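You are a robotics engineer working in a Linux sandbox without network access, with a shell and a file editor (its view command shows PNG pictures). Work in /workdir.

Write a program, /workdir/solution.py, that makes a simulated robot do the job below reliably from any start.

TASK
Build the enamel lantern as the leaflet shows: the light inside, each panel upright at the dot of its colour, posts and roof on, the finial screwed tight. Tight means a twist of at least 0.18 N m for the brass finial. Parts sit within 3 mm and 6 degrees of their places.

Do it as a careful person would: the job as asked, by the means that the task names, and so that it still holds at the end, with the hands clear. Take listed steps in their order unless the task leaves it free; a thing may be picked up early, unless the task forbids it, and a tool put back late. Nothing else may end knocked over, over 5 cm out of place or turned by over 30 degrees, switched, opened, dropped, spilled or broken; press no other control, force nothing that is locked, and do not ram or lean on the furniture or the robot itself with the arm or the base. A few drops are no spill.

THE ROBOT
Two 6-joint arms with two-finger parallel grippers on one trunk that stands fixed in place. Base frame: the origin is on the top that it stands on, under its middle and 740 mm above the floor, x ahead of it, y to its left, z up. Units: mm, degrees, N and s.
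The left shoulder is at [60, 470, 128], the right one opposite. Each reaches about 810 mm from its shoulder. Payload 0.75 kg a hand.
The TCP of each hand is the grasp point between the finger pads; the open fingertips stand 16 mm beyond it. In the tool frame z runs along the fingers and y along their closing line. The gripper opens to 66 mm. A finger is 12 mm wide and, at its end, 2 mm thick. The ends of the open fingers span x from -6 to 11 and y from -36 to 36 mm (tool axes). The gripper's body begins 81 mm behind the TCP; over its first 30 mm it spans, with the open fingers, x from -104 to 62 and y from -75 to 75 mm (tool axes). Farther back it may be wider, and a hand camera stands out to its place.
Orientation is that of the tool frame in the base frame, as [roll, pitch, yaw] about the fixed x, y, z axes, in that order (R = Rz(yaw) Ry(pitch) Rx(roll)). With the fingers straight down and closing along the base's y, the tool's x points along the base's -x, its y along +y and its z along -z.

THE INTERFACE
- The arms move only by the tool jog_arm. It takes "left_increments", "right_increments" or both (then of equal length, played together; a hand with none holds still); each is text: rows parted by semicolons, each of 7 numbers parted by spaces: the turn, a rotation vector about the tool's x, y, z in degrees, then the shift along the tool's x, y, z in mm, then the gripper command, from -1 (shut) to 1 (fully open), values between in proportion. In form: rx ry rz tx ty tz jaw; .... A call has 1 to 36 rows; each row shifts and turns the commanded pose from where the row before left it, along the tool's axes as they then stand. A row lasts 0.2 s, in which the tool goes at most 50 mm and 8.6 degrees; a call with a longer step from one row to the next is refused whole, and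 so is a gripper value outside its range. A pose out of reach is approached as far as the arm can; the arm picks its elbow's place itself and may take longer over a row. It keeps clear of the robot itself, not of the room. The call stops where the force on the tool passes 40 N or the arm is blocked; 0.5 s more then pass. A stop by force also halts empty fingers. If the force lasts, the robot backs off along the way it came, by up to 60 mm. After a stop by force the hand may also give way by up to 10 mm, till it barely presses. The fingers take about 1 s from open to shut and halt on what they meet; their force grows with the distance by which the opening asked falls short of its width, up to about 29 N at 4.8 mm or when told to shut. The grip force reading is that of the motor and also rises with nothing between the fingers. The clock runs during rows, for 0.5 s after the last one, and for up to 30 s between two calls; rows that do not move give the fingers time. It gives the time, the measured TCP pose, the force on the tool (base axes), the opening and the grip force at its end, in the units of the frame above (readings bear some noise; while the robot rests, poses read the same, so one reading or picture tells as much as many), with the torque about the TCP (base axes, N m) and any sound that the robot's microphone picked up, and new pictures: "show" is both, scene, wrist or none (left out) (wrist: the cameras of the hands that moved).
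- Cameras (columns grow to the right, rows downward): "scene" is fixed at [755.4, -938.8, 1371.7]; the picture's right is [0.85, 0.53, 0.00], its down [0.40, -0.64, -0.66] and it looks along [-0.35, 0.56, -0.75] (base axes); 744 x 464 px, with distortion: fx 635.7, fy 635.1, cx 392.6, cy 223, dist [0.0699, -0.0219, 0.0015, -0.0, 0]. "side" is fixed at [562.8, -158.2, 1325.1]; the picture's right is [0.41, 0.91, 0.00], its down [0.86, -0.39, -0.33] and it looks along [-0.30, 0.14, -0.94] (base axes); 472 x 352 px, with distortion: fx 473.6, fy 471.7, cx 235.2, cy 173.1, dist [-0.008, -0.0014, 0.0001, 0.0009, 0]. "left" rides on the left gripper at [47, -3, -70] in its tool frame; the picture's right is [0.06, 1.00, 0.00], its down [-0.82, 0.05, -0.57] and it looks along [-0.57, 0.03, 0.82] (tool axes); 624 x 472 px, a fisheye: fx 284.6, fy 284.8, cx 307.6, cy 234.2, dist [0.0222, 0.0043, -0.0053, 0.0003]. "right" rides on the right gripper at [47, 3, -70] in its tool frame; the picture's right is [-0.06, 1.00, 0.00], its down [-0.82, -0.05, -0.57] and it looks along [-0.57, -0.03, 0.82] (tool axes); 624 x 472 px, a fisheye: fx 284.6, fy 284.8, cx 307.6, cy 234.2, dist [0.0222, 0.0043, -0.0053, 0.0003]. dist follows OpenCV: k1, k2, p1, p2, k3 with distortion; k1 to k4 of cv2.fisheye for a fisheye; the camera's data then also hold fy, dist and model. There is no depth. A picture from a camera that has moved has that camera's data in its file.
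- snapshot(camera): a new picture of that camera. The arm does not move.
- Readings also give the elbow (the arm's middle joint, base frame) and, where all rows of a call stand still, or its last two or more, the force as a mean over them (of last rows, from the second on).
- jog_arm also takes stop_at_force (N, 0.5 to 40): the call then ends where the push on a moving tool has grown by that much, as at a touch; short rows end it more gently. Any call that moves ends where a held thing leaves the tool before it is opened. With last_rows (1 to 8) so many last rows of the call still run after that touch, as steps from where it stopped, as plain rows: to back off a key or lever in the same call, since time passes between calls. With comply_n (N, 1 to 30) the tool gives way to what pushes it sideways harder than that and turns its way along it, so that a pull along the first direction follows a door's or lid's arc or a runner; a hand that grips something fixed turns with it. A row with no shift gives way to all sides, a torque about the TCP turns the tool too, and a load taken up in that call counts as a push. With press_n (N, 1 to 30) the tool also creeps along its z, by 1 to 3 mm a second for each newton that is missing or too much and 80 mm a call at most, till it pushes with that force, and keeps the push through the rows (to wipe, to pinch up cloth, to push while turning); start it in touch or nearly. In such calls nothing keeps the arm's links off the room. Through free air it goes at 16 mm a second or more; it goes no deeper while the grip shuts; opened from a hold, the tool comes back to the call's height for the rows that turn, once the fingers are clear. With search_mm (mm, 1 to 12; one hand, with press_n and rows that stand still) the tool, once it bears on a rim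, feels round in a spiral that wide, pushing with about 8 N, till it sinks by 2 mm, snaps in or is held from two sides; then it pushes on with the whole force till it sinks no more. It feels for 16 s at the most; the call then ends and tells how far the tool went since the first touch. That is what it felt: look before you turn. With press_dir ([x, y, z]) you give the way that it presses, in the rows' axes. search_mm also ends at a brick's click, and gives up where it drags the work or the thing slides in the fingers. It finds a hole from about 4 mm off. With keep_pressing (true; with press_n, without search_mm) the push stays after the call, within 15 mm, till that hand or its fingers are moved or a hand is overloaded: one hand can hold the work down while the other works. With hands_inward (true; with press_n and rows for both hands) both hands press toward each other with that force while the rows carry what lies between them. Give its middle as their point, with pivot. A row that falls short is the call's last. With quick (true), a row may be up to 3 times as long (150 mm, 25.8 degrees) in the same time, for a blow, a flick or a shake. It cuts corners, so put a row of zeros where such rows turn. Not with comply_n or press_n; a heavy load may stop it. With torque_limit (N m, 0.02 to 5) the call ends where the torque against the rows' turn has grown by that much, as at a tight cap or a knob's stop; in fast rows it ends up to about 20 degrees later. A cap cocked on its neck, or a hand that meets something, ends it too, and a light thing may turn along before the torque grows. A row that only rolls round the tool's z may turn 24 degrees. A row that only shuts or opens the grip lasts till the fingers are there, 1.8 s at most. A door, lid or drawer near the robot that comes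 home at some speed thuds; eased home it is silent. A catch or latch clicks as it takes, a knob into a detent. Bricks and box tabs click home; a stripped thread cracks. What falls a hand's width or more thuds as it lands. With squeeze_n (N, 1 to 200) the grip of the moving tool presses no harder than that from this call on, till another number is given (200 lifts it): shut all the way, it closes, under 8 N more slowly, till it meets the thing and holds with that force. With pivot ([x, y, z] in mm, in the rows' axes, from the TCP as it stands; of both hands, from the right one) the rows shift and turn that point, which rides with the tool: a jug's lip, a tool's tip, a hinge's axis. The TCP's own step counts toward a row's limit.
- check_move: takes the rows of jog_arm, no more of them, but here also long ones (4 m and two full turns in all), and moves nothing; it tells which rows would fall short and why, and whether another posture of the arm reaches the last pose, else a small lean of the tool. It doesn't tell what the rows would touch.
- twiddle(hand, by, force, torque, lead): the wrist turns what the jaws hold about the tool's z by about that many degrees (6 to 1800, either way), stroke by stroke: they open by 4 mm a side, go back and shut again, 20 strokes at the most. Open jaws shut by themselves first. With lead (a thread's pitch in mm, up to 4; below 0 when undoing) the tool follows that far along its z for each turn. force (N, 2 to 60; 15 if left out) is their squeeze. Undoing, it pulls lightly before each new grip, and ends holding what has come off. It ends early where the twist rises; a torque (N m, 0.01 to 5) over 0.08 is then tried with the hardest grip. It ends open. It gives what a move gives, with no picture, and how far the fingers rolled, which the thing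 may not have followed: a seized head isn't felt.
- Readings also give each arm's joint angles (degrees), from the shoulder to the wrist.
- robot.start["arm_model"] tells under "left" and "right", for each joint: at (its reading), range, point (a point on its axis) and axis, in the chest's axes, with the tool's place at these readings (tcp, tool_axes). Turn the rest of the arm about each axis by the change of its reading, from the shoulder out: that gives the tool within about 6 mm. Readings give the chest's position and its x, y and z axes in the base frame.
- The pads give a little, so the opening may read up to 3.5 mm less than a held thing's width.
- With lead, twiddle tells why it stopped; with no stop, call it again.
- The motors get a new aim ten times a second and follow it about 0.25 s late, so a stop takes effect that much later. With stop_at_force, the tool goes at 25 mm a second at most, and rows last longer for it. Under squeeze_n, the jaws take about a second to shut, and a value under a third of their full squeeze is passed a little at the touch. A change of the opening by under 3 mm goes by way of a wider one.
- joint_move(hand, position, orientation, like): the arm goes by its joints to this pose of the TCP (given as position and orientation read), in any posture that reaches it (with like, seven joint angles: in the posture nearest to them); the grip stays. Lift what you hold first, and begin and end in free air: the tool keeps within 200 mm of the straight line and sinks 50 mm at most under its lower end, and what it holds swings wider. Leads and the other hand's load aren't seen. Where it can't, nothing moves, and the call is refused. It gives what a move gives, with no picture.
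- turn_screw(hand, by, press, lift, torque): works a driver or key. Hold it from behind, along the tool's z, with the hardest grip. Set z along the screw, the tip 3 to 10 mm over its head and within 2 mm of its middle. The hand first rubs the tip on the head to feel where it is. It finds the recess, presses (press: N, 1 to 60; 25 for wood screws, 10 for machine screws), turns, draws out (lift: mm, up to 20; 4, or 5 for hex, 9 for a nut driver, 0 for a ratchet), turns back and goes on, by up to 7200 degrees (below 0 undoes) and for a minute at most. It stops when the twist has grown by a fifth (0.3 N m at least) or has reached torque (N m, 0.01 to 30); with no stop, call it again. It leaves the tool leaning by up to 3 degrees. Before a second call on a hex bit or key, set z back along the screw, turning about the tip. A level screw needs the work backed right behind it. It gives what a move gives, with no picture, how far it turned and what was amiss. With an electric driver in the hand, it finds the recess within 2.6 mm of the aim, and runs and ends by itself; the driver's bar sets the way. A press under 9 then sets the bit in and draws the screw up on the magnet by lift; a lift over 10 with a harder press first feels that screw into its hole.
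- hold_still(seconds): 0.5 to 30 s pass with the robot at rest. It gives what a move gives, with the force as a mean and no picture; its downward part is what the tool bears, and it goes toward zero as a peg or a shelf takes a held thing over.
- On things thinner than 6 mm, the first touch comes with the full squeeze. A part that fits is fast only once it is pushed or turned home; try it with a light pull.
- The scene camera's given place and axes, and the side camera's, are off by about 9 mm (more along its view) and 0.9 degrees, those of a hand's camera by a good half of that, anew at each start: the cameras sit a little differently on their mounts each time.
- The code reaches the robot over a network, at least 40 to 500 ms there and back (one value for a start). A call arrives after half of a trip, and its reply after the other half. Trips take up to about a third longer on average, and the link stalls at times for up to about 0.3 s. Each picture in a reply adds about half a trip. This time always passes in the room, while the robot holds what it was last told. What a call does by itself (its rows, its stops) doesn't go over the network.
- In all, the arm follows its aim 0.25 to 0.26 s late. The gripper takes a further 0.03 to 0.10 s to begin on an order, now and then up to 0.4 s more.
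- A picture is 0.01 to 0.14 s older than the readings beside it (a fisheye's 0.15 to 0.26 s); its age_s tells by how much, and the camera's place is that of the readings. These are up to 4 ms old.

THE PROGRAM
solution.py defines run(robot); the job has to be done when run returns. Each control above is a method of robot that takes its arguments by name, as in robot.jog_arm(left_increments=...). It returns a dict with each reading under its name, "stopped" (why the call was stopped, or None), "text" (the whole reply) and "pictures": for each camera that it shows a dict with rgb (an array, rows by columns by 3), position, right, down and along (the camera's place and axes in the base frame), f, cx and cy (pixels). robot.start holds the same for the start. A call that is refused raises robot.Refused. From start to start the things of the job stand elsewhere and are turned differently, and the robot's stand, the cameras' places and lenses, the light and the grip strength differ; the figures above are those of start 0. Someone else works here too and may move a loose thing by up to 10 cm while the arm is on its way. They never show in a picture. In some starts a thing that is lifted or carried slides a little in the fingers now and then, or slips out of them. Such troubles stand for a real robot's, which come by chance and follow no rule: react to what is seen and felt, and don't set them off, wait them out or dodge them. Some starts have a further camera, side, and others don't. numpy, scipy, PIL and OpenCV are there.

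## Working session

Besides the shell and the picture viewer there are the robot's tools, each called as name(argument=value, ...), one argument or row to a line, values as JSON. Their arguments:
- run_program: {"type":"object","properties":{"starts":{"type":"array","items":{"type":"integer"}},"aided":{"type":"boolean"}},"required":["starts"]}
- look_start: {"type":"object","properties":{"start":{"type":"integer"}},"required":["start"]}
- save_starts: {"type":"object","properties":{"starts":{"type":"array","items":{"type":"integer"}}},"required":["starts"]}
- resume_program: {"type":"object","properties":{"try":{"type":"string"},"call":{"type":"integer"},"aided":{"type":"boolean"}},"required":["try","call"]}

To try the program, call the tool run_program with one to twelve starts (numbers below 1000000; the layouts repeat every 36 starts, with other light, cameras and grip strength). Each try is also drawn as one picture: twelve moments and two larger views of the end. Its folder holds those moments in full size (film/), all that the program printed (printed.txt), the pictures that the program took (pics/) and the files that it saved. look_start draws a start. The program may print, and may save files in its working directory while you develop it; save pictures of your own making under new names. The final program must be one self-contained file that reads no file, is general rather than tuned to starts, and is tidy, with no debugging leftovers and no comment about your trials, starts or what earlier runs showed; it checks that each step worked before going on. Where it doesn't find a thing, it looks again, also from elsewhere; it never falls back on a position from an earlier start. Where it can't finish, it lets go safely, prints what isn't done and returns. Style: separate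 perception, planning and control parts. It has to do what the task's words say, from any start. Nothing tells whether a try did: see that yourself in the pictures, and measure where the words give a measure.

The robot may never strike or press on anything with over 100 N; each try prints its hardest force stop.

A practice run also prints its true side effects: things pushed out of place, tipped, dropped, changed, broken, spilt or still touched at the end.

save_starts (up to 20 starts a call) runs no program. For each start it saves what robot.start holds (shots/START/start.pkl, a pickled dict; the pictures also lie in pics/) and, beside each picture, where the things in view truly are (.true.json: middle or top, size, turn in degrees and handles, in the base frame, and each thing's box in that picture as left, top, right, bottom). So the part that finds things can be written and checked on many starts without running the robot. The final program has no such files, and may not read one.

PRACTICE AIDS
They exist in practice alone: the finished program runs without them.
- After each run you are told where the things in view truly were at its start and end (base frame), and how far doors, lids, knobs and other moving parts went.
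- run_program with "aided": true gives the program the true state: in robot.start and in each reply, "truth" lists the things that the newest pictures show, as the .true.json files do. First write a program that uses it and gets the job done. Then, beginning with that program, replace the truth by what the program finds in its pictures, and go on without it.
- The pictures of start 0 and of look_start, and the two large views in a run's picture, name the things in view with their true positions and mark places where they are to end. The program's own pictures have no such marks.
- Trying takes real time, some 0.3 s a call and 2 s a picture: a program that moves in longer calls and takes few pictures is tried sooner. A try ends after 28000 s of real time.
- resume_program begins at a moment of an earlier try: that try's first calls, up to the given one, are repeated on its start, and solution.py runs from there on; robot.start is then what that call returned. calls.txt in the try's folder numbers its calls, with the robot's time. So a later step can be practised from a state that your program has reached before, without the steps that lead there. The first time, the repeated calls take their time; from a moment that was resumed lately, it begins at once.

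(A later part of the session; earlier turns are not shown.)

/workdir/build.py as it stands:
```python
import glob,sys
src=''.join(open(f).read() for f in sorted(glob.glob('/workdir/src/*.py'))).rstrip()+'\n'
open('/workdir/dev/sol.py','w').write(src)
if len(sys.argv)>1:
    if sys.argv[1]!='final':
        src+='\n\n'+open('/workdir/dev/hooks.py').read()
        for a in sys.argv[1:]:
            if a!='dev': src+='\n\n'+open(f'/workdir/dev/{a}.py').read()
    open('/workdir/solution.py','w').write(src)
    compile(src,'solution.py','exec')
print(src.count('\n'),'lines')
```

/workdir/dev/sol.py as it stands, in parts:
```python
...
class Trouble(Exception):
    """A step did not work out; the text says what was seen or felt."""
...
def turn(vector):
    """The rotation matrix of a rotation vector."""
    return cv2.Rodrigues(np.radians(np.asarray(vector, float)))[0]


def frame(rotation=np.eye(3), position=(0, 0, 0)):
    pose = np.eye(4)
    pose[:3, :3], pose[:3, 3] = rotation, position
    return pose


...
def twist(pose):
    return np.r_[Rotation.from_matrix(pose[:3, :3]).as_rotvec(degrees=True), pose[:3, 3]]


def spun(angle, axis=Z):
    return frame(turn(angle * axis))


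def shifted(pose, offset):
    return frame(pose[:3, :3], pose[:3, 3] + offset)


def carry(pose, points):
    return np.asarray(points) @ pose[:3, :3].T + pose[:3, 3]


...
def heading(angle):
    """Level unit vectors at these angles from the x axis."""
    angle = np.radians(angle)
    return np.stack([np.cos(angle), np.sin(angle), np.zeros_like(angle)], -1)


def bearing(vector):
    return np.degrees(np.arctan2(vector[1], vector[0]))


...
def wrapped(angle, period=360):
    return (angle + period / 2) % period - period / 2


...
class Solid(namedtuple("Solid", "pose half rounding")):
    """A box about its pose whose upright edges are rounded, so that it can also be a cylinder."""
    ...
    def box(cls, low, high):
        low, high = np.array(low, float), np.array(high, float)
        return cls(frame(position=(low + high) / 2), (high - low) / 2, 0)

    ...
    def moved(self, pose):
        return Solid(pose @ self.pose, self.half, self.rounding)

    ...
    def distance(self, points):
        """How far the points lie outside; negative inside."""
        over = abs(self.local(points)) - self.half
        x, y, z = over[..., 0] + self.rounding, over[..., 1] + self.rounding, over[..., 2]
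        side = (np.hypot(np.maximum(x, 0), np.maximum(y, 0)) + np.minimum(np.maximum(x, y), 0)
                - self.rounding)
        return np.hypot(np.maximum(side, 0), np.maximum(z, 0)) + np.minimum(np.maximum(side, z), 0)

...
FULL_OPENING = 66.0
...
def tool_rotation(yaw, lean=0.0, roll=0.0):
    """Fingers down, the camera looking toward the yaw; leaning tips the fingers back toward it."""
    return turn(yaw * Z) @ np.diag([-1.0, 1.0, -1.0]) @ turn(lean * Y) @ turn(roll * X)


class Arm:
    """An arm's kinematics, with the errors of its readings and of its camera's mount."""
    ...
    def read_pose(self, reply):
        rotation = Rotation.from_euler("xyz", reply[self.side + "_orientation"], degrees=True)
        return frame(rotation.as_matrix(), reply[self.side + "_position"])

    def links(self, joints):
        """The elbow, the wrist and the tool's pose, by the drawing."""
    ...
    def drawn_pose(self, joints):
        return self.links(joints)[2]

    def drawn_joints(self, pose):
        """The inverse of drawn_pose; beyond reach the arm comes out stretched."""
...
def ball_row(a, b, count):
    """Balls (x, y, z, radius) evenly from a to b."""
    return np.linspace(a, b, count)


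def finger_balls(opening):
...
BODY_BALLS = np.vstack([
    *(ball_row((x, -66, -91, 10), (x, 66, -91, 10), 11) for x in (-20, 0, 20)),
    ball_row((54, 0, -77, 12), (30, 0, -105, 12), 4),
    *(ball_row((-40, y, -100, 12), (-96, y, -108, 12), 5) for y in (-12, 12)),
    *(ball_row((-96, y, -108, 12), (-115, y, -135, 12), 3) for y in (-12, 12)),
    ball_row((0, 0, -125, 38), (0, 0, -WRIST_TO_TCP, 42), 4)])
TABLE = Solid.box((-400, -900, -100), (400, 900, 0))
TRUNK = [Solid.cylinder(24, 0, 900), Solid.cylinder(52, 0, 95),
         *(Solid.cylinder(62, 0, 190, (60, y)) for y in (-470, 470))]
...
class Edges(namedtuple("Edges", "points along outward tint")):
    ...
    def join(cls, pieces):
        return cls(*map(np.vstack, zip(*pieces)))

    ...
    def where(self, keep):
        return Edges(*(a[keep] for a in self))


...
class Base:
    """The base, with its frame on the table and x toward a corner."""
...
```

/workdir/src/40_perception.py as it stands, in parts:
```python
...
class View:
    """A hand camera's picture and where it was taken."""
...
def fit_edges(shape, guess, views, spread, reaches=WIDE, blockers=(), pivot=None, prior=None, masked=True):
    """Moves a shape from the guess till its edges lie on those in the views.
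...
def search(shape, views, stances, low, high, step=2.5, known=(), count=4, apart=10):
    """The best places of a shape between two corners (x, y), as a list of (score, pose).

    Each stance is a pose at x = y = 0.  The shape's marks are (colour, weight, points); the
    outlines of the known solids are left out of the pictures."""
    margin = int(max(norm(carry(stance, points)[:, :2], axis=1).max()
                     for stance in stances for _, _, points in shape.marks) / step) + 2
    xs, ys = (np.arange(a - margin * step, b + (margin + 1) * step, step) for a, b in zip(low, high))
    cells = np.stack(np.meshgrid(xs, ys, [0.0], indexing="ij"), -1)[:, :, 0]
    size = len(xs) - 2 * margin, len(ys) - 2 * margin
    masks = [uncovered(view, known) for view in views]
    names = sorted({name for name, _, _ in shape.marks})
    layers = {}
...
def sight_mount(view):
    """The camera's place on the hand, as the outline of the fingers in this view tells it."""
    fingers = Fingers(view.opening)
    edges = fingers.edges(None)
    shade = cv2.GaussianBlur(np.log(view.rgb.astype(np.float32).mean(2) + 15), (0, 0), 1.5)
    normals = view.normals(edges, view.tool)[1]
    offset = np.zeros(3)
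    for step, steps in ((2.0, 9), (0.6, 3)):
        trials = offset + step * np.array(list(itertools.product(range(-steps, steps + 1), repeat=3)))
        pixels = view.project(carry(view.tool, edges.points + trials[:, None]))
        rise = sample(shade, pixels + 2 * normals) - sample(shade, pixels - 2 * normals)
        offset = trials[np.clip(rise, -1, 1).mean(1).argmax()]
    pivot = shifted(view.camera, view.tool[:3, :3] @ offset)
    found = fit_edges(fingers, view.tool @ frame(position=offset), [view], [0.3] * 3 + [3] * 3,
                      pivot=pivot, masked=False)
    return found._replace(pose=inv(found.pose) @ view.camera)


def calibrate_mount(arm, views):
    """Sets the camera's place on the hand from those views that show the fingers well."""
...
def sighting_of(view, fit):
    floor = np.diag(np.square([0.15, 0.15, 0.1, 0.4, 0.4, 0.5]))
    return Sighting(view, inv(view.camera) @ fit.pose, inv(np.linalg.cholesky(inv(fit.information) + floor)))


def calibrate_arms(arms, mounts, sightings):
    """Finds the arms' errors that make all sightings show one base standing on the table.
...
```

```bash
cd /workdir/src
python3 - <<'E'
s=open('40_perception.py').read()
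s=s.replace('''    for step, steps in ((2.0, 9), (0.6, 3)):
        trials = offset + step * np.array(list(itertools.product(range(-steps, steps + 1), repeat=3)))
''','''    for step, steps in ((2.0, (7, 7, 13)), (0.6, (3, 3, 4))):
        lattice = np.array(list(itertools.product(*(range(-n, n + 1) for n in steps))))
        trials = offset + step * lattice @ view.arm.mount[:3, :3].T
''')
s+='''def locate_base(base, view, around, span, known=(), blockers=()):
    """Seeks the base within a span of a point; the fit, or None."""
    stances = [shifted(spun(yaw), z * Z) for yaw in range(0, 60, 4) for z in (-10, 0, 10)]
    places = search(base, [view], stances, around[:2] - span, around[:2] + span, 2.0, known, count=3)
    fits = [fit_edges(base, pose, [view], [4, 4, 4, 10, 10, 10], blockers=blockers) for _, pose in places]
    return max((fit for fit in fits if fit.share > 0.5 and fit.count > 100), key=lambda fit: fit.count,
               default=None)


def nearest_turn(pose, to, period):
    """The pose, turned about its z axis by whole periods to lie as near as can be to another."""
    apart = bearing((inv(pose) @ to)[:3, 0])
    return pose @ spun(apart - wrapped(apart, period))


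'''
open('40_perception.py','w').write(s)
E
cat > 50_planning.py <<'E'
# ----------------------------------------------------------------------------------------------
# Planning
# ----------------------------------------------------------------------------------------------

ROW_SHIFT, ROW_TURN = 42.0, 11.0  # the most that the tool goes in one row
TRANSIT_MARGIN = 16.0


def gaps(balls, solids):
    """Each ball's distance from the nearest solid, up to 50 mm."""
    least = np.full(len(balls), 50.0)
    low, high = balls[:, :3].min(0) - 90, balls[:, :3].max(0) + 90
    for solid in solids:
        middle = solid.pose[:3, 3]
        if norm(np.clip(middle, low, high) - middle) < norm(solid.half):
            least = np.minimum(least, solid.distance(balls[:, :3]) - balls[:, 3])
    return least


def carry_balls(pose, balls):
    return np.c_[carry(pose, balls[:, :3]), balls[:, 3]]


def forearm_balls(arm, joints):
    elbow, wrist, _ = arm.links(joints + arm.offsets)
    return ball_row((*elbow, 38), (*wrist, 38), 7)


def straight(arm, start, pose, count):
    """Readings at so many even steps of the tool's straight way to a pose; None if out of range."""
    first = arm.pose(start)
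    swing = twist(inv(first) @ pose)[:3]
    path = [arm.joints(frame(first[:3, :3] @ turn(swing * part), first[:3, 3] * (1 - part) + pose[:3, 3] * part),
                       spare=-4) for part in np.linspace(0, 1, count + 1)[1:]]
    return None if any(joints is None for joints in path) else [start, *path]


def rows_needed(arm, a, b):
    poses = [arm.drawn_pose(joints) for joints in np.linspace(a, b, 4)]
    steps = np.array([twist(inv(p) @ q) for p, q in zip(poses, poses[1:])])
    return 3 * max(norm(steps[:, :3], axis=1).max() / ROW_TURN, norm(steps[:, 3:], axis=1).max() / ROW_SHIFT)


class Router:
    """Finds ways for an arm among solids, with its fingers at an opening and a load in them."""

    def __init__(self, arm, solids, opening, load=np.zeros((0, 4))):
        self.arm, self.solids = arm, solids
        self.balls = np.vstack([finger_balls(opening), BODY_BALLS, load])

    def clearance(self, *postures):
        balls = [b for joints in postures for b in (carry_balls(self.arm.pose(joints), self.balls),
                                                    forearm_balls(self.arm, joints))]
        return gaps(np.vstack(balls), self.solids).min()

    def column(self, joints):
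        """The readings on the way straight up from here, as far as that is free."""
        column, least = [joints], min(self.clearance(joints) - 2.5, TRANSIT_MARGIN)
        for height in range(12, 300, 12):
            above = self.arm.joints(shifted(self.arm.pose(joints), height * Z), spare=-4)
            if above is None or self.clearance(above) < least:
                break
            column.append(above)
        return column

    def is_free(self, a, b, margin):
        count = int(3.5 * rows_needed(self.arm, a, b)) + 2
        postures = np.linspace(a, b, count)
        return all(self.clearance(*postures[k::4]) > margin for k in range(min(4, count)))

    def route(self, start, goal):
        """The legs of a short free way, each a list of readings."""
        for margin in (TRANSIT_MARGIN, TRANSIT_MARGIN / 2):
            if self.is_free(start, goal, margin):
                return [[start, goal]]
            legs = self.detour(self.column(start), self.column(goal), margin)
            if legs:
                return legs
        raise Trouble(f"there is no free way for the {self.arm.side} arm")

    def detour(self, up, down, margin):
        """Up one column, across by way of at most two further points, and down the other."""
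        def exits(column):
            free = [k for k, joints in enumerate(column) if self.clearance(joints) > margin + 1]
            return sorted({*free[:1], *free[1::3], *free[-1:]})

        rises, falls = exits(up), exits(down)
        if not rises or not falls:
            return None
        nodes = [up[k] for k in rises] + [down[k] for k in falls] + self.waypoints(up[0], down[0], margin)
        size, first = len(nodes), len(rises)
        places = np.array([self.arm.drawn_pose(joints)[:3, 3] for joints in nodes])
        cost = 3 + np.hypot(norm(places[:, None] - places, axis=2) / ROW_SHIFT,
                            norm(np.array(nodes)[:, None] - nodes, axis=2) / ROW_TURN / 2)
        enter, leave = np.full(size, np.inf), np.full(size, np.inf)
        enter[:first], leave[first:first + len(falls)] = 0.3 * np.array(rises), 0.3 * np.array(falls)
        tested = set()
        while len(tested) < 400:
            totals, steps = enter, []
            for _ in range(3):
                options = totals[:, None] + np.where(np.eye(size), 0, cost)
                steps.append(options.argmin(0))
                totals = options.min(0)
            if np.isinf((totals + leave).min()):
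                break
            way = [int((totals + leave).argmin())]
            for step in reversed(steps):
                way.insert(0, int(step[way[0]]))
            hops = [(a, b) for a, b in zip(way, way[1:]) if a != b]
            for a, b in set(hops) - tested:
                tested.add((a, b))
                if not self.is_free(nodes[a], nodes[b], margin):
                    cost[a, b] = np.inf
            if all(np.isfinite(cost[hop]) for hop in hops):
                legs = [up[:rises[way[0]] + 1], *([nodes[a], nodes[b]] for a, b in hops),
                        down[falls[way[-1] - first]::-1]]
                return [leg for leg in legs if len(leg) > 1]
        return None

    def waypoints(self, start, goal, margin):
        points = []
        for part, up, angle in itertools.product((0.3, 0.7), (0, 70, 150), (None, 0, 90, 180, 270)):
            offset = up * Z + (0 if angle is None else 100 * heading(angle))
            joints = self.arm.joints(shifted(self.arm.pose(start + part * (goal - start)), offset))
            if joints is not None and self.clearance(joints) > margin + 4:
                points.append(joints)
        return points


def look_pose(arm, target, rotation, distance, above=12):
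    """The tool's pose that shows the target so many degrees above the picture's middle."""
    ray = rotation @ arm.mount[:3, :3] @ turn(above * X) @ Z
    return frame(rotation, target - distance * ray - rotation @ arm.mount[:3, 3])


def look_options(router, target, distance, leans=(-15, 5, 25), rolls=(-20, 0, 20)):
    """Readings at which the camera sees the target from that far."""
    options = []
    for yaw, lean, roll in itertools.product(range(-180, 180, 30), leans, rolls):
        joints = router.arm.joints(look_pose(router.arm, target, tool_rotation(yaw, lean, roll), distance), 4)
        if joints is not None and abs(joints[5]) < 125 and router.clearance(joints) > TRANSIT_MARGIN + 4:
            options.append(joints)
    return options


def spread_out(options, features, count):
    """So many options whose features lie far apart, the first option among them."""
    features = np.array(features)
    chosen = [0]
    while len(chosen) < min(count, len(options)):
        chosen.append(int(norm(features[:, None] - features[chosen], axis=2).min(1).argmax()))
    return [options[k] for k in chosen]


def tour(start, postures):
    """The postures in the order that takes the least turning."""
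    return min(itertools.permutations(postures),
               key=lambda order: abs(np.diff([start, *order], axis=0)).max(1).sum())


E
cat > 60_control.py <<'E'
# ----------------------------------------------------------------------------------------------
# Control
# ----------------------------------------------------------------------------------------------

# How far each joint trails its command because of friction.
PLAY = np.array([0.4, 0.8, 0.45, 0.25, 0.3, 0.4])


class Hand:
    """Drives one arm through lists of joint readings, making up for the joints' friction."""

    def __init__(self, robot, side):
        self.robot, self.side = robot, side
        self.arm = Arm(side, robot.start)
        self.read(robot.start)
        self.aim = self.joints  # the readings that the present command should lead to
        self.slack = np.zeros(6)  # which way each joint trails, from -1 to 1
        self.asked_opening = FULL_OPENING

    def read(self, reply):
        self.reply = reply
        self.joints = self.arm.drawn_joints(self.arm.read_pose(reply))
        self.opening = reply[self.side + "_opening"]

    @property
    def pose(self):
        return self.arm.pose(self.joints)

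    def view(self):
        """The picture that came with the last reply."""
        return View(self.arm, self.joints, self.opening, self.reply["pictures"][self.side])

    def rows(self, path):
        rows, before = [], self.arm.drawn_pose(self.aim + PLAY * self.slack)
        for joints in path:
            self.slack = np.clip(self.slack + (joints - self.aim) / 0.08, -1, 1)
            self.aim = joints
            pose = self.arm.drawn_pose(joints + PLAY * self.slack)
            rows.append(np.r_[twist(inv(before) @ pose), self.asked_opening / FULL_OPENING * 2 - 1])
            before = pose
        return np.array(rows)

    def play(self, path, touching=False, look=False, **options):
        """Goes through the readings, one a row.  A move in free air corrects the aim by its outcome."""
        rows = self.rows([*path, path[-1], path[-1]] if look else path)
        if norm(rows[:, :3], axis=1).max() > 8.5 or norm(rows[:, 3:6], axis=1).max() > 49:
            options["quick"] = True
        for first in range(0, len(rows), 36):
            if look and first + 36 >= len(rows):
                options["show"] = "wrist"
            text = ";".join(" ".join(f"{value:.4f}" for value in row) for row in rows[first:first + 36])
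            self.read(self.robot.jog_arm(**{self.side + "_increments": text}, **options))
            if self.reply["stopped"]:
                self.aim, self.slack = self.joints, np.zeros(6)
                raise Trouble(f"the {self.side} arm stopped: {self.reply['stopped']}")
        if not touching:
            self.aim = self.joints
        return self.view() if look else None

    def paced(self, leg, speed=1.0):
        """Rows along a leg that begin and end gently."""
        leg = np.array(leg)
        length = sum(rows_needed(self.arm, a, b) for a, b in zip(leg, leg[1:])) / speed
        count = int(np.ceil(length + min(2, 2 * np.sqrt(length))))
        pace = np.minimum(np.minimum(np.arange(count) + 1, count - np.arange(count)), 3)
        at = np.cumsum(pace) / pace.sum() * (len(leg) - 1)
        return list(np.array([np.interp(at, np.arange(len(leg)), column) for column in leg.T]).T)

    def travel(self, router, goal, speed=1.0, look=False):
        legs = router.route(self.joints, goal)
        return self.play([joints for leg in legs for joints in self.paced(leg, speed)] or [goal], look=look)

    def set_opening(self, opening):
        self.asked_opening = opening
        self.play([self.aim], touching=True)


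E
cat > 70_job.py <<'E'
# ----------------------------------------------------------------------------------------------
# The job
# ----------------------------------------------------------------------------------------------

UNSEEN = Solid.box((-100, -420, 0), (400, 420, 195))  # where things may stand before they are found


class Job:
    def __init__(self, robot):
        self.hands = {side: Hand(robot, side) for side in ("right", "left")}
        self.base = Base()
        self.base_pose = None

    def router(self, hand):
        return Router(hand.arm, [TABLE, *TRUNK, UNSEEN], FULL_OPENING)

    def park(self, hand):
        pose = frame(tool_rotation(60 * hand.arm.sign), (300, -430 * hand.arm.sign, 260))
        hand.travel(self.router(hand), hand.arm.joints(pose))

    def glimpse_base(self, hand):
        """Finds the base roughly; the view that shows it, and its pose there."""
        router = self.router(hand)
        for target in ((230, 0, 20), (170, 60, 20), (280, -60, 20), (170, -60, 20), (280, 60, 20)):
            options = look_options(router, np.array(target, float), 330, leans=(0, 15))
            view = hand.travel(router, min(options, key=lambda q: abs(q - hand.joints).max()), look=True)
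            fit = locate_base(self.base, view, np.array(target), 150)
            if fit:
                return view, fit.pose
        raise Trouble("the base is nowhere to be seen")

    def sight_base(self, hand, views):
        """Looks at the base from several sides; also sets the camera's mount."""
        first, pose = self.glimpse_base(hand)
        router = self.router(hand)
        options = [first.joints] + look_options(router, np.r_[pose[:2, 3], 20], 325)
        postures = spread_out(options, np.array(options) * [3, 1, 1, 1.5, 1, 0.5], 6)[1:]
        seen = [first] + [hand.travel(router, joints, look=True) for joints in tour(hand.joints, postures)]
        calibrate_mount(hand.arm, views + seen)
        fits = [locate_base(self.base, view, pose[:3, 3], 70) for view in seen]
        return [(view, fit) for view, fit in zip(seen, fits) if fit]

    def calibrate(self):
        starts = {side: [hand.view()] for side, hand in self.hands.items()}
        for side, hand in self.hands.items():
            calibrate_mount(hand.arm, starts[side])
        self.park(self.hands["left"])
        found = []
        for side, hand in self.hands.items():
            found += self.sight_base(hand, starts[side])
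            if side == "right":
                self.park(hand)
        sightings = [sighting_of(view, fit._replace(pose=nearest_turn(fit.pose, found[0][1].pose, 60)))
                     for view, fit in found]
        arms = [hand.arm for hand in self.hands.values()]
        self.base_pose, errors = calibrate_arms(arms, [arm.mount for arm in arms], sightings)
        return errors


def run(robot):
    Job(robot).calibrate()
E
cat > ../dev/hooks.py <<'E'
# ---------------- development hooks
import pickle as _pk, time as _tm, traceback as _tb, sys as _sys, os as _os
np.set_printoptions(precision=2, suppress=True, linewidth=220)
_S = dict(n=0, calls=0, t=0, truth=None)
def log(*a):
    with open('log.txt', 'a') as f: print(f"[{_S['calls']} t{_S['t']:.0f} v{_S['n']-1}]", *a, file=f)
class _Spy:
    def __init__(s, r): s._r = r; s.start = r.start; s.Refused = r.Refused
    def __getstate__(s): return {}
    def __getattr__(s, k):
        if k.startswith('_'): raise AttributeError(k)
        f = getattr(s._r, k)
        def g(**kw):
            r = f(**kw); _S['calls'] += 1; _S['t'] = r.get('t', _S['t'])
            if r.get('truth'): _S['truth'] = r['truth']
            with open('replies.txt', 'a') as o: print(_S['calls'], k, {a: b for a, b in kw.items() if 'incr' not in a}, r['text'].replace('\n', ' | '), file=o)
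            if r.get('stopped'): log('STOPPED', r['stopped'])
            return r
        return g
_view = Hand.view
def _v(self):
    v = _view(self); v.n = _S['n']; _S['n'] += 1
    _os.makedirs('v', exist_ok=True)
    a = self.arm
    _pk.dump(dict(side=self.side, joints=self.joints, opening=self.opening, pic=self.reply['pictures'][self.side], truth=self.reply.get('truth'),
                  cal=(a.offsets, a.shift, a.mount), t=_S['t']), open(f'v/{v.n}.pkl', 'wb'))
    return v
Hand.view = _v
def save_cal(job):
    _pk.dump({s: (h.arm.offsets, h.arm.shift, h.arm.mount) for s, h in job.hands.items()} | {'base': job.base_pose}, open('cal.pkl', 'wb'))
E
cat > ../dev/x1.py <<'E'
def run(robot):
    t0=_tm.time()
    job=Job(_Spy(robot));e=job.calibrate();save_cal(job)
    log('cal',e,twist(job.base_pose),_tm.time()-t0)
    for h in job.hands.values(): log(h.arm.offsets,h.arm.shift,twist(h.arm.mount))
    L,R=job.hands['left'],job.hands['right']
    TR=robot.start['truth']
    for h,target in((L,(150,265,50)),(R,(180,-250,50))):
        ro=job.router(h);o=look_options(ro,np.array(target,float),320,leans=(-20,0,20),rolls=(-20,0,20))
        o.sort(key=lambda q:abs(q-h.joints).max())
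        ps=spread_out(o,[(h.arm.pose(q)@h.arm.mount)[:3,3] for q in o],4)
        for q in tour(h.joints,ps):
            v=h.travel(ro,q,look=True);log('over',h.side,v.eye,h.joints-q);TR=TR+h.reply['truth']
        job.park(h)
    def pos(n): return [np.array(t['centre'],float) for t in TR if n in t['name']]
    room=[TABLE,*TRUNK,*[s.moved(job.base_pose) for s in job.base.solids],Solid.box((20,-320,0),(230,-150,128)),Solid.box((20,175,0),(120,335,120)),Solid.box((100,120,0),(380,400,58)),Solid.box((220,-400,0),(370,-70,52))]
    for h,target,d,n in((R,pos('finial')[0],150,3),(R,pos('light')[0],160,3),(R,max(pos('panel'),key=lambda p:p[0]+p[1]*.1)+[0,0,10],190,3),(L,np.array([95,255,60.]),190,3),(L,pos('roof')[0],200,4)):
        if h is L and d==190: job.park(R)
        ro=Router(h.arm,room,66);o=look_options(ro,target,d,leans=(-45,-25,0,20),rolls=(-30,0,30))
        o.sort(key=lambda q:(h.arm.pose(q)@h.arm.mount)[2,3])
        ps=spread_out(o,[(h.arm.pose(q)@h.arm.mount)[:3,3] for q in o],n)
        for q in ps:
            v=h.travel(ro,q,look=True);log('close',target,v.eye,h.joints-q)
    log('end',_tm.time()-t0)
E
cd /workdir; python3 build.py x1; wc -l src/*; cat > dev/t11.py <<'E'
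from sol import *
import pickle,time
np.set_printoptions(precision=2,suppress=True,linewidth=200)
B=Base()
for r in(4,22,29):
    L=pickle.load(open(f'../runs/007_start{r}/log.pkl','rb'));d=pickle.load(open(f'../shots/{r}/start.pkl','rb'));found=[];arms=[];t=time.time()
    for s in('left','right'):
        a=Arm(s,d);arms.append(a)
        vs=[View(a,a.drawn_joints(a.read_pose(l['read'])),l['read'][s+'_opening'],l['pic']) for l in L if l['side']==s and l['read'][s+'_opening']>60][::2][:6]
        calibrate_mount(a,vs)
        for v in vs:
            f=locate_base(B,v,np.array([230,0,0]),150)
            if f: found.append((v,f))
        print(len(vs),len(found),[(round(f.share,2),f.count) for v,f in found])
    S=[sighting_of(v,f._replace(pose=nearest_turn(f.pose,found[0][1].pose,60))) for v,f in found]
    b,e=calibrate_arms(arms,[a.mount for a in arms],S);print(twist(b),e,[a.offsets for a in arms],time.time()-t)
E
cd dev; python3 t11.py
```

```text
983 lines
  138 src/10_geometry.py
  110 src/20_robot.py
   98 src/30_kit.py
  281 src/40_perception.py
  160 src/50_planning.py
   77 src/60_control.py
   61 src/70_job.py
  925 total
6 6 [(0.93, 502), (0.88, 465), (0.89, 378), (0.89, 420), (0.91, 492), (0.84, 400)]
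6 11 [(0.93, 502), (0.88, 465), (0.89, 378), (0.89, 420), (0.91, 492), (0.84, 400), (0.9, 483), (0.87, 470), (0.82, 440), (0.87, 405), (0.9, 446)]
[ -0.    -0.     4.51 278.3  -11.76  -0.  ] [0.9  1.67 1.69 0.86 2.18 0.69 0.97 1.01 1.93 0.74 1.14] [array([ 0.8 ,  0.19, -0.4 ,  0.29, -1.59,  6.46]), array([-1.77, -0.21,  0.34,  2.43,  1.54, -1.97])] 3.018770217895508
6 6 [(0.86, 461), (0.88, 464), (0.86, 335), (0.73, 385), (0.84, 429), (0.89, 472)]
6 12 [(0.86, 461), (0.88, 464), (0.86, 335), (0.73, 385), (0.84, 429), (0.89, 472), (0.9, 479), (0.91, 437), (0.9, 419), (0.81, 434), (0.93, 500), (0.93, 488)]
[  0.     0.    21.21 247.35  17.63  -0.  ] [1.85 0.7  0.65 1.24 2.22 2.57 0.94 1.25 1.81 2.03 1.05 0.57] [array([ 1.42,  0.36, -0.36, -3.08, -0.79,  4.79]), array([-0.08,  0.1 ,  0.14, -0.86,  0.6 , -1.75])] 3.068706512451172
6 6 [(0.92, 380), (0.93, 465), (0.93, 443), (0.92, 430), (0.92, 423), (0.9, 386)]
6 12 [(0.92, 380), (0.93, 465), (0.93, 443), (0.92, 430), (0.92, 423), (0.9, 386), (0.93, 474), (0.92, 490), (0.87, 465), (0.93, 403), (0.93, 497), (0.9, 404)]
[ -0.    -0.    23.89 231.79  -3.1   -0.  ] [1.06 1.32 0.81 1.84 1.28 1.4  0.95 1.16 1.15 2.15 1.05 1.6 ] [array([ 1.03,  0.48, -0.01, -2.73,  0.21, -1.08]), array([-0.86, -0.04,  0.15,  1.89,  0.93, -0.74])] 2.9521679878234863
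```

run_program(
  starts=[3,16,24,7],
  aided=true,
)

```text
start 3: the program crashed; ended at 57 s after 17 calls; force stops 0; side effects: none; picture: runs/009_start3/film.png
truly, at the start (base frame, mm): lantern base middle [216.0, 5.0, 94.0], turned -80.0 degrees; blue crane panel middle [200.0, -280.0, 67.0], turned 90.0 degrees; teal pine panel middle [125.0, -190.0, 67.0], turned 90.0 degrees; yellow blossom panel middle [50.0, -280.0, 67.0], turned 90.0 degrees; blue crane panel middle [50.0, -190.0, 67.0], turned 90.0 degrees; teal pine panel middle [200.0, -190.0, 67.0], turned 90.0 degrees; yellow blossom panel middle [125.0, -280.0, 67.0], turned 90.0 degrees; red lantern post middle [95.0, 195.0, 63.0], turned 90.0 degrees; red lantern post middle [95.0, 255.0, 63.0], turned 90.0 degrees; red lantern post middle [95.0, 315.0, 63.0], turned 90.0 degrees; red lantern post middle [40.0, 195.0, 63.0], turned 90.0 degrees; red lantern post middle [40.0, 255.0, 63.0], turned 90.0 degrees; red lantern post middle [40.0, 315.0, 63.0], turned 90.0 degrees; cream ring light middle [324.0, -261.0, 25.0], turned -4.0 degrees; green lantern roof middle [254.0, 250.0, 34.0], turned -174.0 degrees; brass finial middle [310.0, -105.0, 12.0], turned 124.0 degrees
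truly, at the end (base frame, mm): lantern base middle [161.0, 31.0, 94.0], turned -79.0 degrees; blue crane panel middle [200.0, -280.0, 67.0], turned 90.0 degrees; teal pine panel middle [125.0, -190.0, 67.0], turned 90.0 degrees; yellow blossom panel middle [50.0, -280.0, 67.0], turned 90.0 degrees; blue crane panel middle [50.0, -190.0, 67.0], turned 90.0 degrees; teal pine panel middle [200.0, -190.0, 67.0], turned 90.0 degrees; yellow blossom panel middle [125.0, -280.0, 67.0], turned 90.0 degrees; red lantern post middle [95.0, 195.0, 63.0], turned 90.0 degrees; red lantern post middle [95.0, 255.0, 63.0], turned 90.0 degrees; red lantern post middle [95.0, 315.0, 63.0], turned 90.0 degrees; red lantern post middle [40.0, 195.0, 63.0], turned 90.0 degrees; red lantern post middle [40.0, 255.0, 63.0], turned 90.0 degrees; red lantern post middle [40.0, 315.0, 63.0], turned 90.0 degrees; cream ring light middle [324.0, -261.0, 25.0], turned -4.0 degrees; green lantern roof middle [254.0, 250.0, 34.0], turned -174.0 degrees; brass finial middle [310.0, -105.0, 12.0], turned 124.0 degrees
Traceback (most recent call last):
  File "solution.py", line 972, in run
    v=h.travel(ro,q,look=True);log('over',h.side,v.eye,h.joints-q);TR=TR+h.reply['truth']
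  File "solution.py", line 858, in travel
    return self.play([joints for leg in legs for joints in self.paced(leg, speed)] or [goal], look=look)
           ~~~~~~~~~^^^^^^^^^^^^^^^^^^^^^^^^^^^^^^^^^^^^^^^^^^^^^^^^^^^^^^^^^^^^^^^^^^^^^^^^^^^^^^^^^^^^
  File "solution.py", line 842, in play
    raise Trouble(f"the {self.side} arm stopped: {self.reply['stopped']}")
<run_path>.Trouble: the left arm stopped: stopped in row 5 (left hand): the arm was blocked (upper arm on something outside); the commanded pose is now the measured one

start 16: the program ran to its end; ended at 152 s after 41 calls; force stops 0; side effects: none; picture: runs/009_start16/film.png
truly, at the start (base frame, mm): lantern base middle [236.0, 10.0, 94.0], turned -26.0 degrees; blue crane panel middle [207.0, -269.0, 67.0], turned 89.0 degrees; teal pine panel middle [133.0, -178.0, 67.0], turned 89.0 degrees; yellow blossom panel middle [57.0, -267.0, 67.0], turned 89.0 degrees; blue crane panel middle [58.0, -177.0, 67.0], turned 89.0 degrees; teal pine panel middle [208.0, -179.0, 67.0], turned 89.0 degrees; yellow blossom panel middle [132.0, -268.0, 67.0], turned 89.0 degrees; red lantern post middle [95.0, 195.0, 63.0], turned 90.0 degrees; red lantern post middle [95.0, 255.0, 63.0], turned 90.0 degrees; red lantern post middle [95.0, 315.0, 63.0], turned 90.0 degrees; red lantern post middle [40.0, 195.0, 63.0], turned 90.0 degrees; red lantern post middle [40.0, 255.0, 63.0], turned 90.0 degrees; red lantern post middle [40.0, 315.0, 63.0], turned 90.0 degrees; cream ring light middle [256.0, -350.0, 19.0], turned 178.0 degrees; green lantern roof middle [220.0, 255.0, 34.0], turned 90.0 degrees; brass finial middle [259.0, -141.0, 30.0], turned -87.0 degrees
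truly, at the end (base frame, mm): lantern base middle [236.0, 10.0, 94.0], turned -26.0 degrees; blue crane panel middle [207.0, -269.0, 67.0], turned 89.0 degrees; teal pine panel middle [133.0, -178.0, 67.0], turned 89.0 degrees; yellow blossom panel middle [57.0, -267.0, 67.0], turned 89.0 degrees; blue crane panel middle [58.0, -177.0, 67.0], turned 89.0 degrees; teal pine panel middle [208.0, -179.0, 67.0], turned 89.0 degrees; yellow blossom panel middle [132.0, -268.0, 67.0], turned 89.0 degrees; red lantern post middle [95.0, 195.0, 63.0], turned 90.0 degrees; red lantern post middle [95.0, 255.0, 63.0], turned 90.0 degrees; red lantern post middle [95.0, 315.0, 63.0], turned 90.0 degrees; red lantern post middle [40.0, 195.0, 63.0], turned 90.0 degrees; red lantern post middle [40.0, 255.0, 63.0], turned 90.0 degrees; red lantern post middle [40.0, 315.0, 63.0], turned 90.0 degrees; cream ring light middle [256.0, -350.0, 19.0], turned 178.0 degrees; green lantern roof middle [220.0, 255.0, 34.0], turned 90.0 degrees; brass finial middle [259.0, -141.0, 30.0], turned -87.0 degrees

start 24: the program crashed; ended at 56 s after 19 calls; force stops 0; side effects: none; picture: runs/009_start24/film.png
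truly, at the start (base frame, mm): lantern base middle [260.0, 26.0, 94.0], turned 81.0 degrees; blue crane panel middle [207.0, -273.0, 67.0], turned 92.0 degrees; teal pine panel middle [128.0, -186.0, 67.0], turned 92.0 degrees; yellow blossom panel middle [57.0, -279.0, 67.0], turned 92.0 degrees; blue crane panel middle [53.0, -189.0, 67.0], turned 92.0 degrees; teal pine panel middle [203.0, -183.0, 67.0], turned 92.0 degrees; yellow blossom panel middle [132.0, -276.0, 67.0], turned 92.0 degrees; red lantern post middle [95.0, 195.0, 63.0], turned 90.0 degrees; red lantern post middle [95.0, 255.0, 63.0], turned 90.0 degrees; red lantern post middle [95.0, 315.0, 63.0], turned 90.0 degrees; red lantern post middle [40.0, 195.0, 63.0], turned 90.0 degrees; red lantern post middle [40.0, 255.0, 63.0], turned 90.0 degrees; red lantern post middle [40.0, 315.0, 63.0], turned 90.0 degrees; cream ring light middle [270.0, -326.0, 26.0], turned -135.0 degrees; green lantern roof middle [220.0, 255.0, 34.0], turned 90.0 degrees; brass finial middle [331.0, -126.0, 20.0], turned 22.0 degrees
truly, at the end (base frame, mm): lantern base middle [260.0, 26.0, 94.0], turned 81.0 degrees; blue crane panel middle [207.0, -273.0, 67.0], turned 92.0 degrees; teal pine panel middle [128.0, -186.0, 67.0], turned 92.0 degrees; yellow blossom panel middle [57.0, -279.0, 67.0], turned 92.0 degrees; blue crane panel middle [53.0, -189.0, 67.0], turned 92.0 degrees; teal pine panel middle [203.0, -183.0, 67.0], turned 92.0 degrees; yellow blossom panel middle [132.0, -276.0, 67.0], turned 92.0 degrees; red lantern post middle [95.0, 195.0, 63.0], turned 90.0 degrees; red lantern post middle [95.0, 255.0, 63.0], turned 90.0 degrees; red lantern post middle [95.0, 315.0, 63.0], turned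 90.0 degrees; red lantern post middle [40.0, 195.0, 63.0], turned 90.0 degrees; red lantern post middle [40.0, 255.0, 63.0], turned 90.0 degrees; red lantern post middle [40.0, 315.0, 63.0], turned 90.0 degrees; cream ring light middle [270.0, -326.0, 26.0], turned -135.0 degrees; green lantern roof middle [220.0, 255.0, 34.0], turned 90.0 degrees; brass finial middle [331.0, -126.0, 20.0], turned 22.0 degrees
Traceback (most recent call last):
  File "solution.py", line 972, in run
    v=h.travel(ro,q,look=True);log('over',h.side,v.eye,h.joints-q);TR=TR+h.reply['truth']
  File "solution.py", line 858, in travel
    return self.play([joints for leg in legs for joints in self.paced(leg, speed)] or [goal], look=look)
           ~~~~~~~~~^^^^^^^^^^^^^^^^^^^^^^^^^^^^^^^^^^^^^^^^^^^^^^^^^^^^^^^^^^^^^^^^^^^^^^^^^^^^^^^^^^^^
  File "solution.py", line 842, in play
    raise Trouble(f"the {self.side} arm stopped: {self.reply['stopped']}")
<run_path>.Trouble: the left arm stopped: stopped in row 5 (left hand): the arm was blocked (upper arm on something outside); the commanded pose is now the measured one

start 7: the program ran to its end; ended at 137 s after 41 calls; force stops 0; side effects: none; picture: runs/009_start7/film.png
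truly, at the start (base frame, mm): lantern base middle [177.0, 24.0, 94.0], turned 100.0 degrees; blue crane panel middle [200.0, -280.0, 67.0], turned 90.0 degrees; teal pine panel middle [125.0, -190.0, 67.0], turned 90.0 degrees; yellow blossom panel middle [50.0, -280.0, 67.0], turned 90.0 degrees; blue crane panel middle [50.0, -190.0, 67.0], turned 90.0 degrees; teal pine panel middle [200.0, -190.0, 67.0], turned 90.0 degrees; yellow blossom panel middle [125.0, -280.0, 67.0], turned 90.0 degrees; red lantern post middle [95.0, 195.0, 63.0], turned 90.0 degrees; red lantern post middle [95.0, 255.0, 63.0], turned 90.0 degrees; red lantern post middle [95.0, 315.0, 63.0], turned 90.0 degrees; red lantern post middle [40.0, 195.0, 63.0], turned 90.0 degrees; red lantern post middle [40.0, 255.0, 63.0], turned 90.0 degrees; red lantern post middle [40.0, 315.0, 63.0], turned 90.0 degrees; cream ring light middle [321.0, -279.0, 25.0], turned 58.0 degrees; green lantern roof middle [243.0, 284.0, 34.0], turned 149.0 degrees; brass finial middle [273.0, -116.0, 13.0], turned -4.0 degrees
truly, at the end (base frame, mm): lantern base middle [177.0, 24.0, 94.0], turned 100.0 degrees; blue crane panel middle [200.0, -280.0, 67.0], turned 90.0 degrees; teal pine panel middle [125.0, -190.0, 67.0], turned 90.0 degrees; yellow blossom panel middle [50.0, -280.0, 67.0], turned 90.0 degrees; blue crane panel middle [50.0, -190.0, 67.0], turned 90.0 degrees; teal pine panel middle [200.0, -190.0, 67.0], turned 90.0 degrees; yellow blossom panel middle [125.0, -280.0, 67.0], turned 90.0 degrees; red lantern post middle [95.0, 195.0, 63.0], turned 90.0 degrees; red lantern post middle [95.0, 255.0, 63.0], turned 90.0 degrees; red lantern post middle [95.0, 315.0, 63.0], turned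 90.0 degrees; red lantern post middle [40.0, 195.0, 63.0], turned 90.0 degrees; red lantern post middle [40.0, 255.0, 63.0], turned 90.0 degrees; red lantern post middle [40.0, 315.0, 63.0], turned 90.0 degrees; cream ring light middle [321.0, -279.0, 25.0], turned 58.0 degrees; green lantern roof middle [243.0, 284.0, 34.0], turned 149.0 degrees; brass finial middle [273.0, -116.0, 13.0], turned -4.0 degrees
```

```bash
cd /workdir/runs; for s in 3 24; do cat 009_start$s/log.txt; tail -2 009_start$s/replies.txt | cut -c1-900; done; cat 009_start16/log.txt; ls 009_start3 009_start3/film
```

```text
[14 t47 v13] cal [2.18 1.57 1.13 1.3  0.91 0.97 1.53 3.92 0.69 5.02 4.62 1.25] [  0.     0.    40.72 158.76  31.59  -0.  ] 71.86432266235352
[14 t47 v13] [-0.05 -0.12  0.25  0.44 -0.14 -2.59] [0.02 0.01 0.97] [-27.17 -28.33  90.29  41.39  -2.24 -59.19]
[14 t47 v13] [ 0.74  0.1  -0.36 -2.02  0.59 -0.98] [-0.02 -0.01 -0.8 ] [-28.68 -26.36  82.94  43.21   0.16 -61.26]
[15 t52 v14] over left [ 95.82 109.87 327.21] [-0.45 -0.95  0.31  0.42 -0.07 -0.31]
[16 t55 v15] over left [ -9.66 320.54 317.99] [ 0.89 -0.45  0.95 -0.75 -1.29  0.67]
[17 t57 v15] STOPPED stopped in row 5 (left hand): the arm was blocked (upper arm on something outside); the commanded pose is now the measured one
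16 jog_arm {'quick': True, 'show': 'wrist'} t: 55.4 | left_position: [26.4, 293.3, 258.9] | left_orientation: [161.6, 0.2, 120.9] | left_force: [-1.7, -5.1, 2.4] | left_mean force: [-1.62, -4.08, 2.84] | left_ft_torque: [0.07, 0.02, 0.1] | left_opening: 65.9 | left_grasp_force: 0.0 | left_joint angles: [112.9, -25.0, 0.0, 110.5, -11.5, 109.1, 51.4] | left_elbow: [88.7, 535.1, 425.0] | right_position: [298.6, -432.3, 258.0] | right_orientation: [178.8, 0.3, -120.5] | right_force: [1.0, 1.4, 0.2] | right_mean force: [1.6, 0.27, 0.65] | right_ft_torque: [0.01, 0.05, -0.06] | right_opening: 65.8 | right_grasp_force: 0.0 | right_joint angles: [8.2, -21.4, 0.0, 106.0, 0.9, 96.3, -51.2] | right_elbow: [8.1, -479.0, 430.2] | left joints allow a turn about the tool's z of: [220.0, -120.0] | chest position: [-0.3, 0.1, 127.9] | chest axes: [[1.0, 0.0, 0.0], [0.0, 1.0, 0.0], [0.0, 0.0, 1.0]]
17 jog_arm {'quick': True, 'show': 'wrist'} t: 57.2 | left_position: [98.9, 337.7, 247.4] | left_orientation: [173.0, -15.4, 120.4] | left_force: [0.0, 2.3, -3.4] | left_ft_torque: [0.08, 0.03, -0.1] | left_opening: 65.9 | left_grasp_force: 0.1 | left_joint angles: [76.7, -31.0, 0.0, 116.7, -2.3, 111.1, 15.7] | left_elbow: [36.7, 572.0, 415.4] | right_position: [298.8, -432.2, 258.1] | right_orientation: [178.9, 0.3, -120.5] | right_force: [1.3, 0.0, 1.8] | right_ft_torque: [0.0, 0.07, -0.01] | right_opening: 65.8 | right_grasp_force: 0.0 | right_joint angles: [8.2, -21.5, 0.0, 106.0, 0.9, 96.2, -51.2] | right_elbow: [8.1, -479.0, 430.2] | left joints allow a turn about the tool's z of: [190.0, -160.0] | the left upper arm leant on something, up to 27 N | chest position: [-0.3, 0.1, 127.9] | chest axes: [[1.0, 0.0, 0.0], [0.0, 1.0, 0.0], [0.0, 0.0, 1.0]] | stops so far: 1 | stopped in ro
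[16 t47 v15] cal [1.81 1.3  1.49 1.46 2.74 0.95 3.54 2.52 1.59 2.94 1.7  1.76] [  0.    -0.    21.07 267.08  23.93  -0.  ] 76.08535552024841
[16 t47 v15] [-0.76  0.02  0.43  0.74 -1.25 -2.09] [-0.   -0.35  0.96] [-27.3  -28.    90.77  47.18  -1.49 -71.92]
[16 t47 v15] [-0.95 -0.01  0.15  2.91 -2.1  -4.72] [0.   0.35 0.63] [-29.02 -26.    83.79  42.18  -2.46 -69.98]
[17 t52 v16] over left [273.55 178.18 332.66] [ 0.41 -1.01  0.79 -0.23 -0.63  0.38]
[18 t54 v17] over left [202.83 426.47 318.74] [-1.38 -0.94  1.1   0.99 -0.95 -1.47]
[19 t56 v17] STOPPED stopped in row 5 (left hand): the arm was blocked (upper arm on something outside); the commanded pose is now the measured one
18 jog_arm {'show': 'wrist'} t: 54.4 | left_position: [176.2, 390.6, 250.4] | left_orientation: [162.1, 0.3, 33.8] | left_force: [1.3, -2.0, 3.3] | left_mean force: [0.46, -1.62, 3.1] | left_ft_torque: [0.09, 0.08, 0.02] | left_opening: 65.9 | left_grasp_force: 0.1 | left_joint angles: [18.6, -52.4, 0.0, 126.5, 11.0, 91.6, -125.9] | left_elbow: [-131.8, 535.1, 356.2] | right_position: [295.1, -430.6, 260.0] | right_orientation: [179.4, 0.6, -120.5] | right_force: [1.2, 0.8, 0.8] | right_mean force: [1.51, 0.43, 0.33] | right_ft_torque: [-0.02, 0.02, 0.06] | right_opening: 66.0 | right_grasp_force: 0.0 | right_joint angles: [8.8, -22.5, 0.0, 106.4, 0.8, 96.1, -50.6] | right_elbow: [2.2, -477.8, 426.8] | left joints allow a turn about the tool's z of: [50.0, -300.0] | chest position: [-0.0, -0.1, 128.0] | chest axes: [[1.0, 0.0, 0.0], [0.0, 1.0, 0.0], [0.0, 0.0, 1.0]]
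19 jog_arm {'quick': True, 'show': 'wrist'} t: 55.9 | left_position: [168.0, 377.6, 247.3] | left_orientation: [170.2, 5.5, 48.2] | left_force: [2.0, 0.9, 1.2] | left_ft_torque: [0.02, 0.11, 0.07] | left_opening: 65.9 | left_grasp_force: 0.1 | left_joint angles: [30.3, -47.6, 0.0, 124.3, 7.3, 94.7, -99.9] | left_elbow: [-96.7, 561.6, 370.6] | right_position: [295.2, -430.7, 260.0] | right_orientation: [179.4, 0.6, -120.5] | right_force: [1.3, -0.2, 1.4] | right_ft_torque: [-0.06, 0.06, 0.07] | right_opening: 66.0 | right_grasp_force: 0.1 | right_joint angles: [8.8, -22.5, 0.0, 106.4, 0.8, 96.1, -50.6] | right_elbow: [2.2, -477.8, 426.8] | left joints allow a turn about the tool's z of: [70.0, -270.0] | the left upper arm leant on something, up to 28 N | chest position: [-0.0, -0.1, 128.0] | chest axes: [[1.0, 0.0, 0.0], [0.0, 1.0, 0.0], [0.0, 0.0, 1.0]] | stops so far: 1 | stopped in row
[14 t45 v13] cal [1.06 1.64 4.75 1.17 1.23 0.91 3.49 1.64 1.67 4.79 3.25 6.12] [ -0.    -0.    35.18 232.88  10.33   0.  ] 69.54252600669861
[14 t45 v13] [ 0.86 -0.02  0.26 -0.68 -1.06  1.09] [-0.01 -0.64  0.64] [-26.74 -28.72  90.48  48.71   4.08 -71.17]
[14 t45 v13] [ 0.37 -0.57 -0.27 -1.07  1.24 -0.29] [0.01 0.64 0.05] [-28.41 -26.34  83.77  50.35   3.67 -70.67]
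[15 t49 v14] over left [180.51 103.56 326.49] [ 0.1  -0.82  0.31 -0.4  -0.4   0.21]
[16 t52 v15] over left [-14.06 233.66 321.8 ] [ 0.31 -0.25  0.34 -0.4  -0.74  0.24]
[17 t56 v16] over left [294.16 326.76 325.6 ] [-0.19  0.84 -0.03  0.48  0.52 -0.13]
[18 t59 v17] over left [139.03 484.78 280.95] [-3.03 -1.26  0.8   1.08  0.06 -3.08]
[20 t64 v18] over right [ 337.52 -229.96  324.17] [ 0.11  1.09 -0.18 -0.56  0.25 -0.35]
[21 t67 v19] over right [ 194.69 -408.36  330.38] [-1.06 -1.15  0.44  0.5  -0.19 -0.91]
[22 t71 v20] over right [125.79 -89.73 315.73] [ 0.25  1.15  0.01 -0.25  0.29  0.16]
[23 t74 v21] over right [ -38.55 -242.54  285.55] [ 0.58 -0.8   0.32 -0.62 -0.43  1.08]
[25 t81 v22] close [ 259. -141.   30.] [ 204.36 -167.9   164.49] [ 0.57  0.16  0.46 -1.25 -0.13  0.72]
[26 t83 v23] close [ 259. -141.   30.] [ 252.84 -138.15  179.83] [-0.52  0.18 -0.03  0.57  0.47  0.05]
[27 t86 v24] close [ 259. -141.   30.] [ 251.49 -144.82  179.62] [ 0.27  0.27 -0.37 -0.55  0.29 -0.11]
[28 t91 v25] close [ 256. -350.   19.] [ 281.85 -409.18  163.1 ] [-1.01 -0.4   0.8   1.21 -0.83 -0.86]
[29 t98 v26] close [ 256. -350.   19.] [ 226.06 -291.7   164.9 ] [ 0.93  0.04  0.16 -0.48 -0.13  0.57]
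[30 t100 v27] close [ 256. -350.   19.] [ 260.52 -342.22  183.05] [-0.62 -0.74 -0.04  0.94  0.14 -1.03]
[31 t106 v28] close [ 208. -179.   77.] [ 360.78 -277.73  126.95] [ 0.01  1.19 -0.21 -0.12  0.2   0.59]
[32 t112 v29] close [ 208. -179.   77.] [132.3  -87.01 221.8 ] [ 0.44  0.13  0.47 -0.82 -0.42  0.53]
[33 t115 v30] close [ 208. -179.   77.] [ 202.8  -256.24  255.52] [-0.6  -0.79 -0.04  0.67  0.32 -0.3 ]
[35 t122 v31] close [ 95. 255.  60.] [247.11 353.49 116.08] [ 0.2  -0.17  0.07 -0.09 -0.27  0.37]
[36 t128 v32] close [ 95. 255.  60.] [ 34.01 214.44 231.58] [ 0.28 -0.    0.4  -1.07  0.    0.53]
[37 t135 v33] close [ 95. 255.  60.] [227.2  171.46 166.42] [-0.04  0.34 -0.17  0.44  0.24 -0.26]
[38 t139 v34] close [220. 255.  34.] [224.38 418.1  149.73] [-0.04 -0.54  0.04  0.71  0.56 -0.38]
[39 t143 v35] close [220. 255.  34.] [202.36 132.7  185.2 ] [-0.26  0.83  0.01 -0.28  0.17 -0.4 ]
[40 t148 v36] close [220. 255.  34.] [384.05 249.69 145.64] [-0.2   0.15  0.14  0.64 -0.08 -0.04]
[41 t152 v37] close [220. 255.  34.] [147.52 292.62 218.6 ] [ 0.48 -1.16  0.62 -0.98 -0.35  0.39]
[41 t152 v37] end 199.02673411369324
009_start3:
cal.pkl
calls.txt
film
film.png
log.txt
pics
printed.txt
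replies.txt
solution.py
v

009_start3/film:
00_0s.png
01_7s.png
02_16s.png
03_16s.png
04_26s.png
05_33s.png
06_39s.png
07_45s.png
08_52s.png
09_52s.png
10_57s.png
11_57s.png
```

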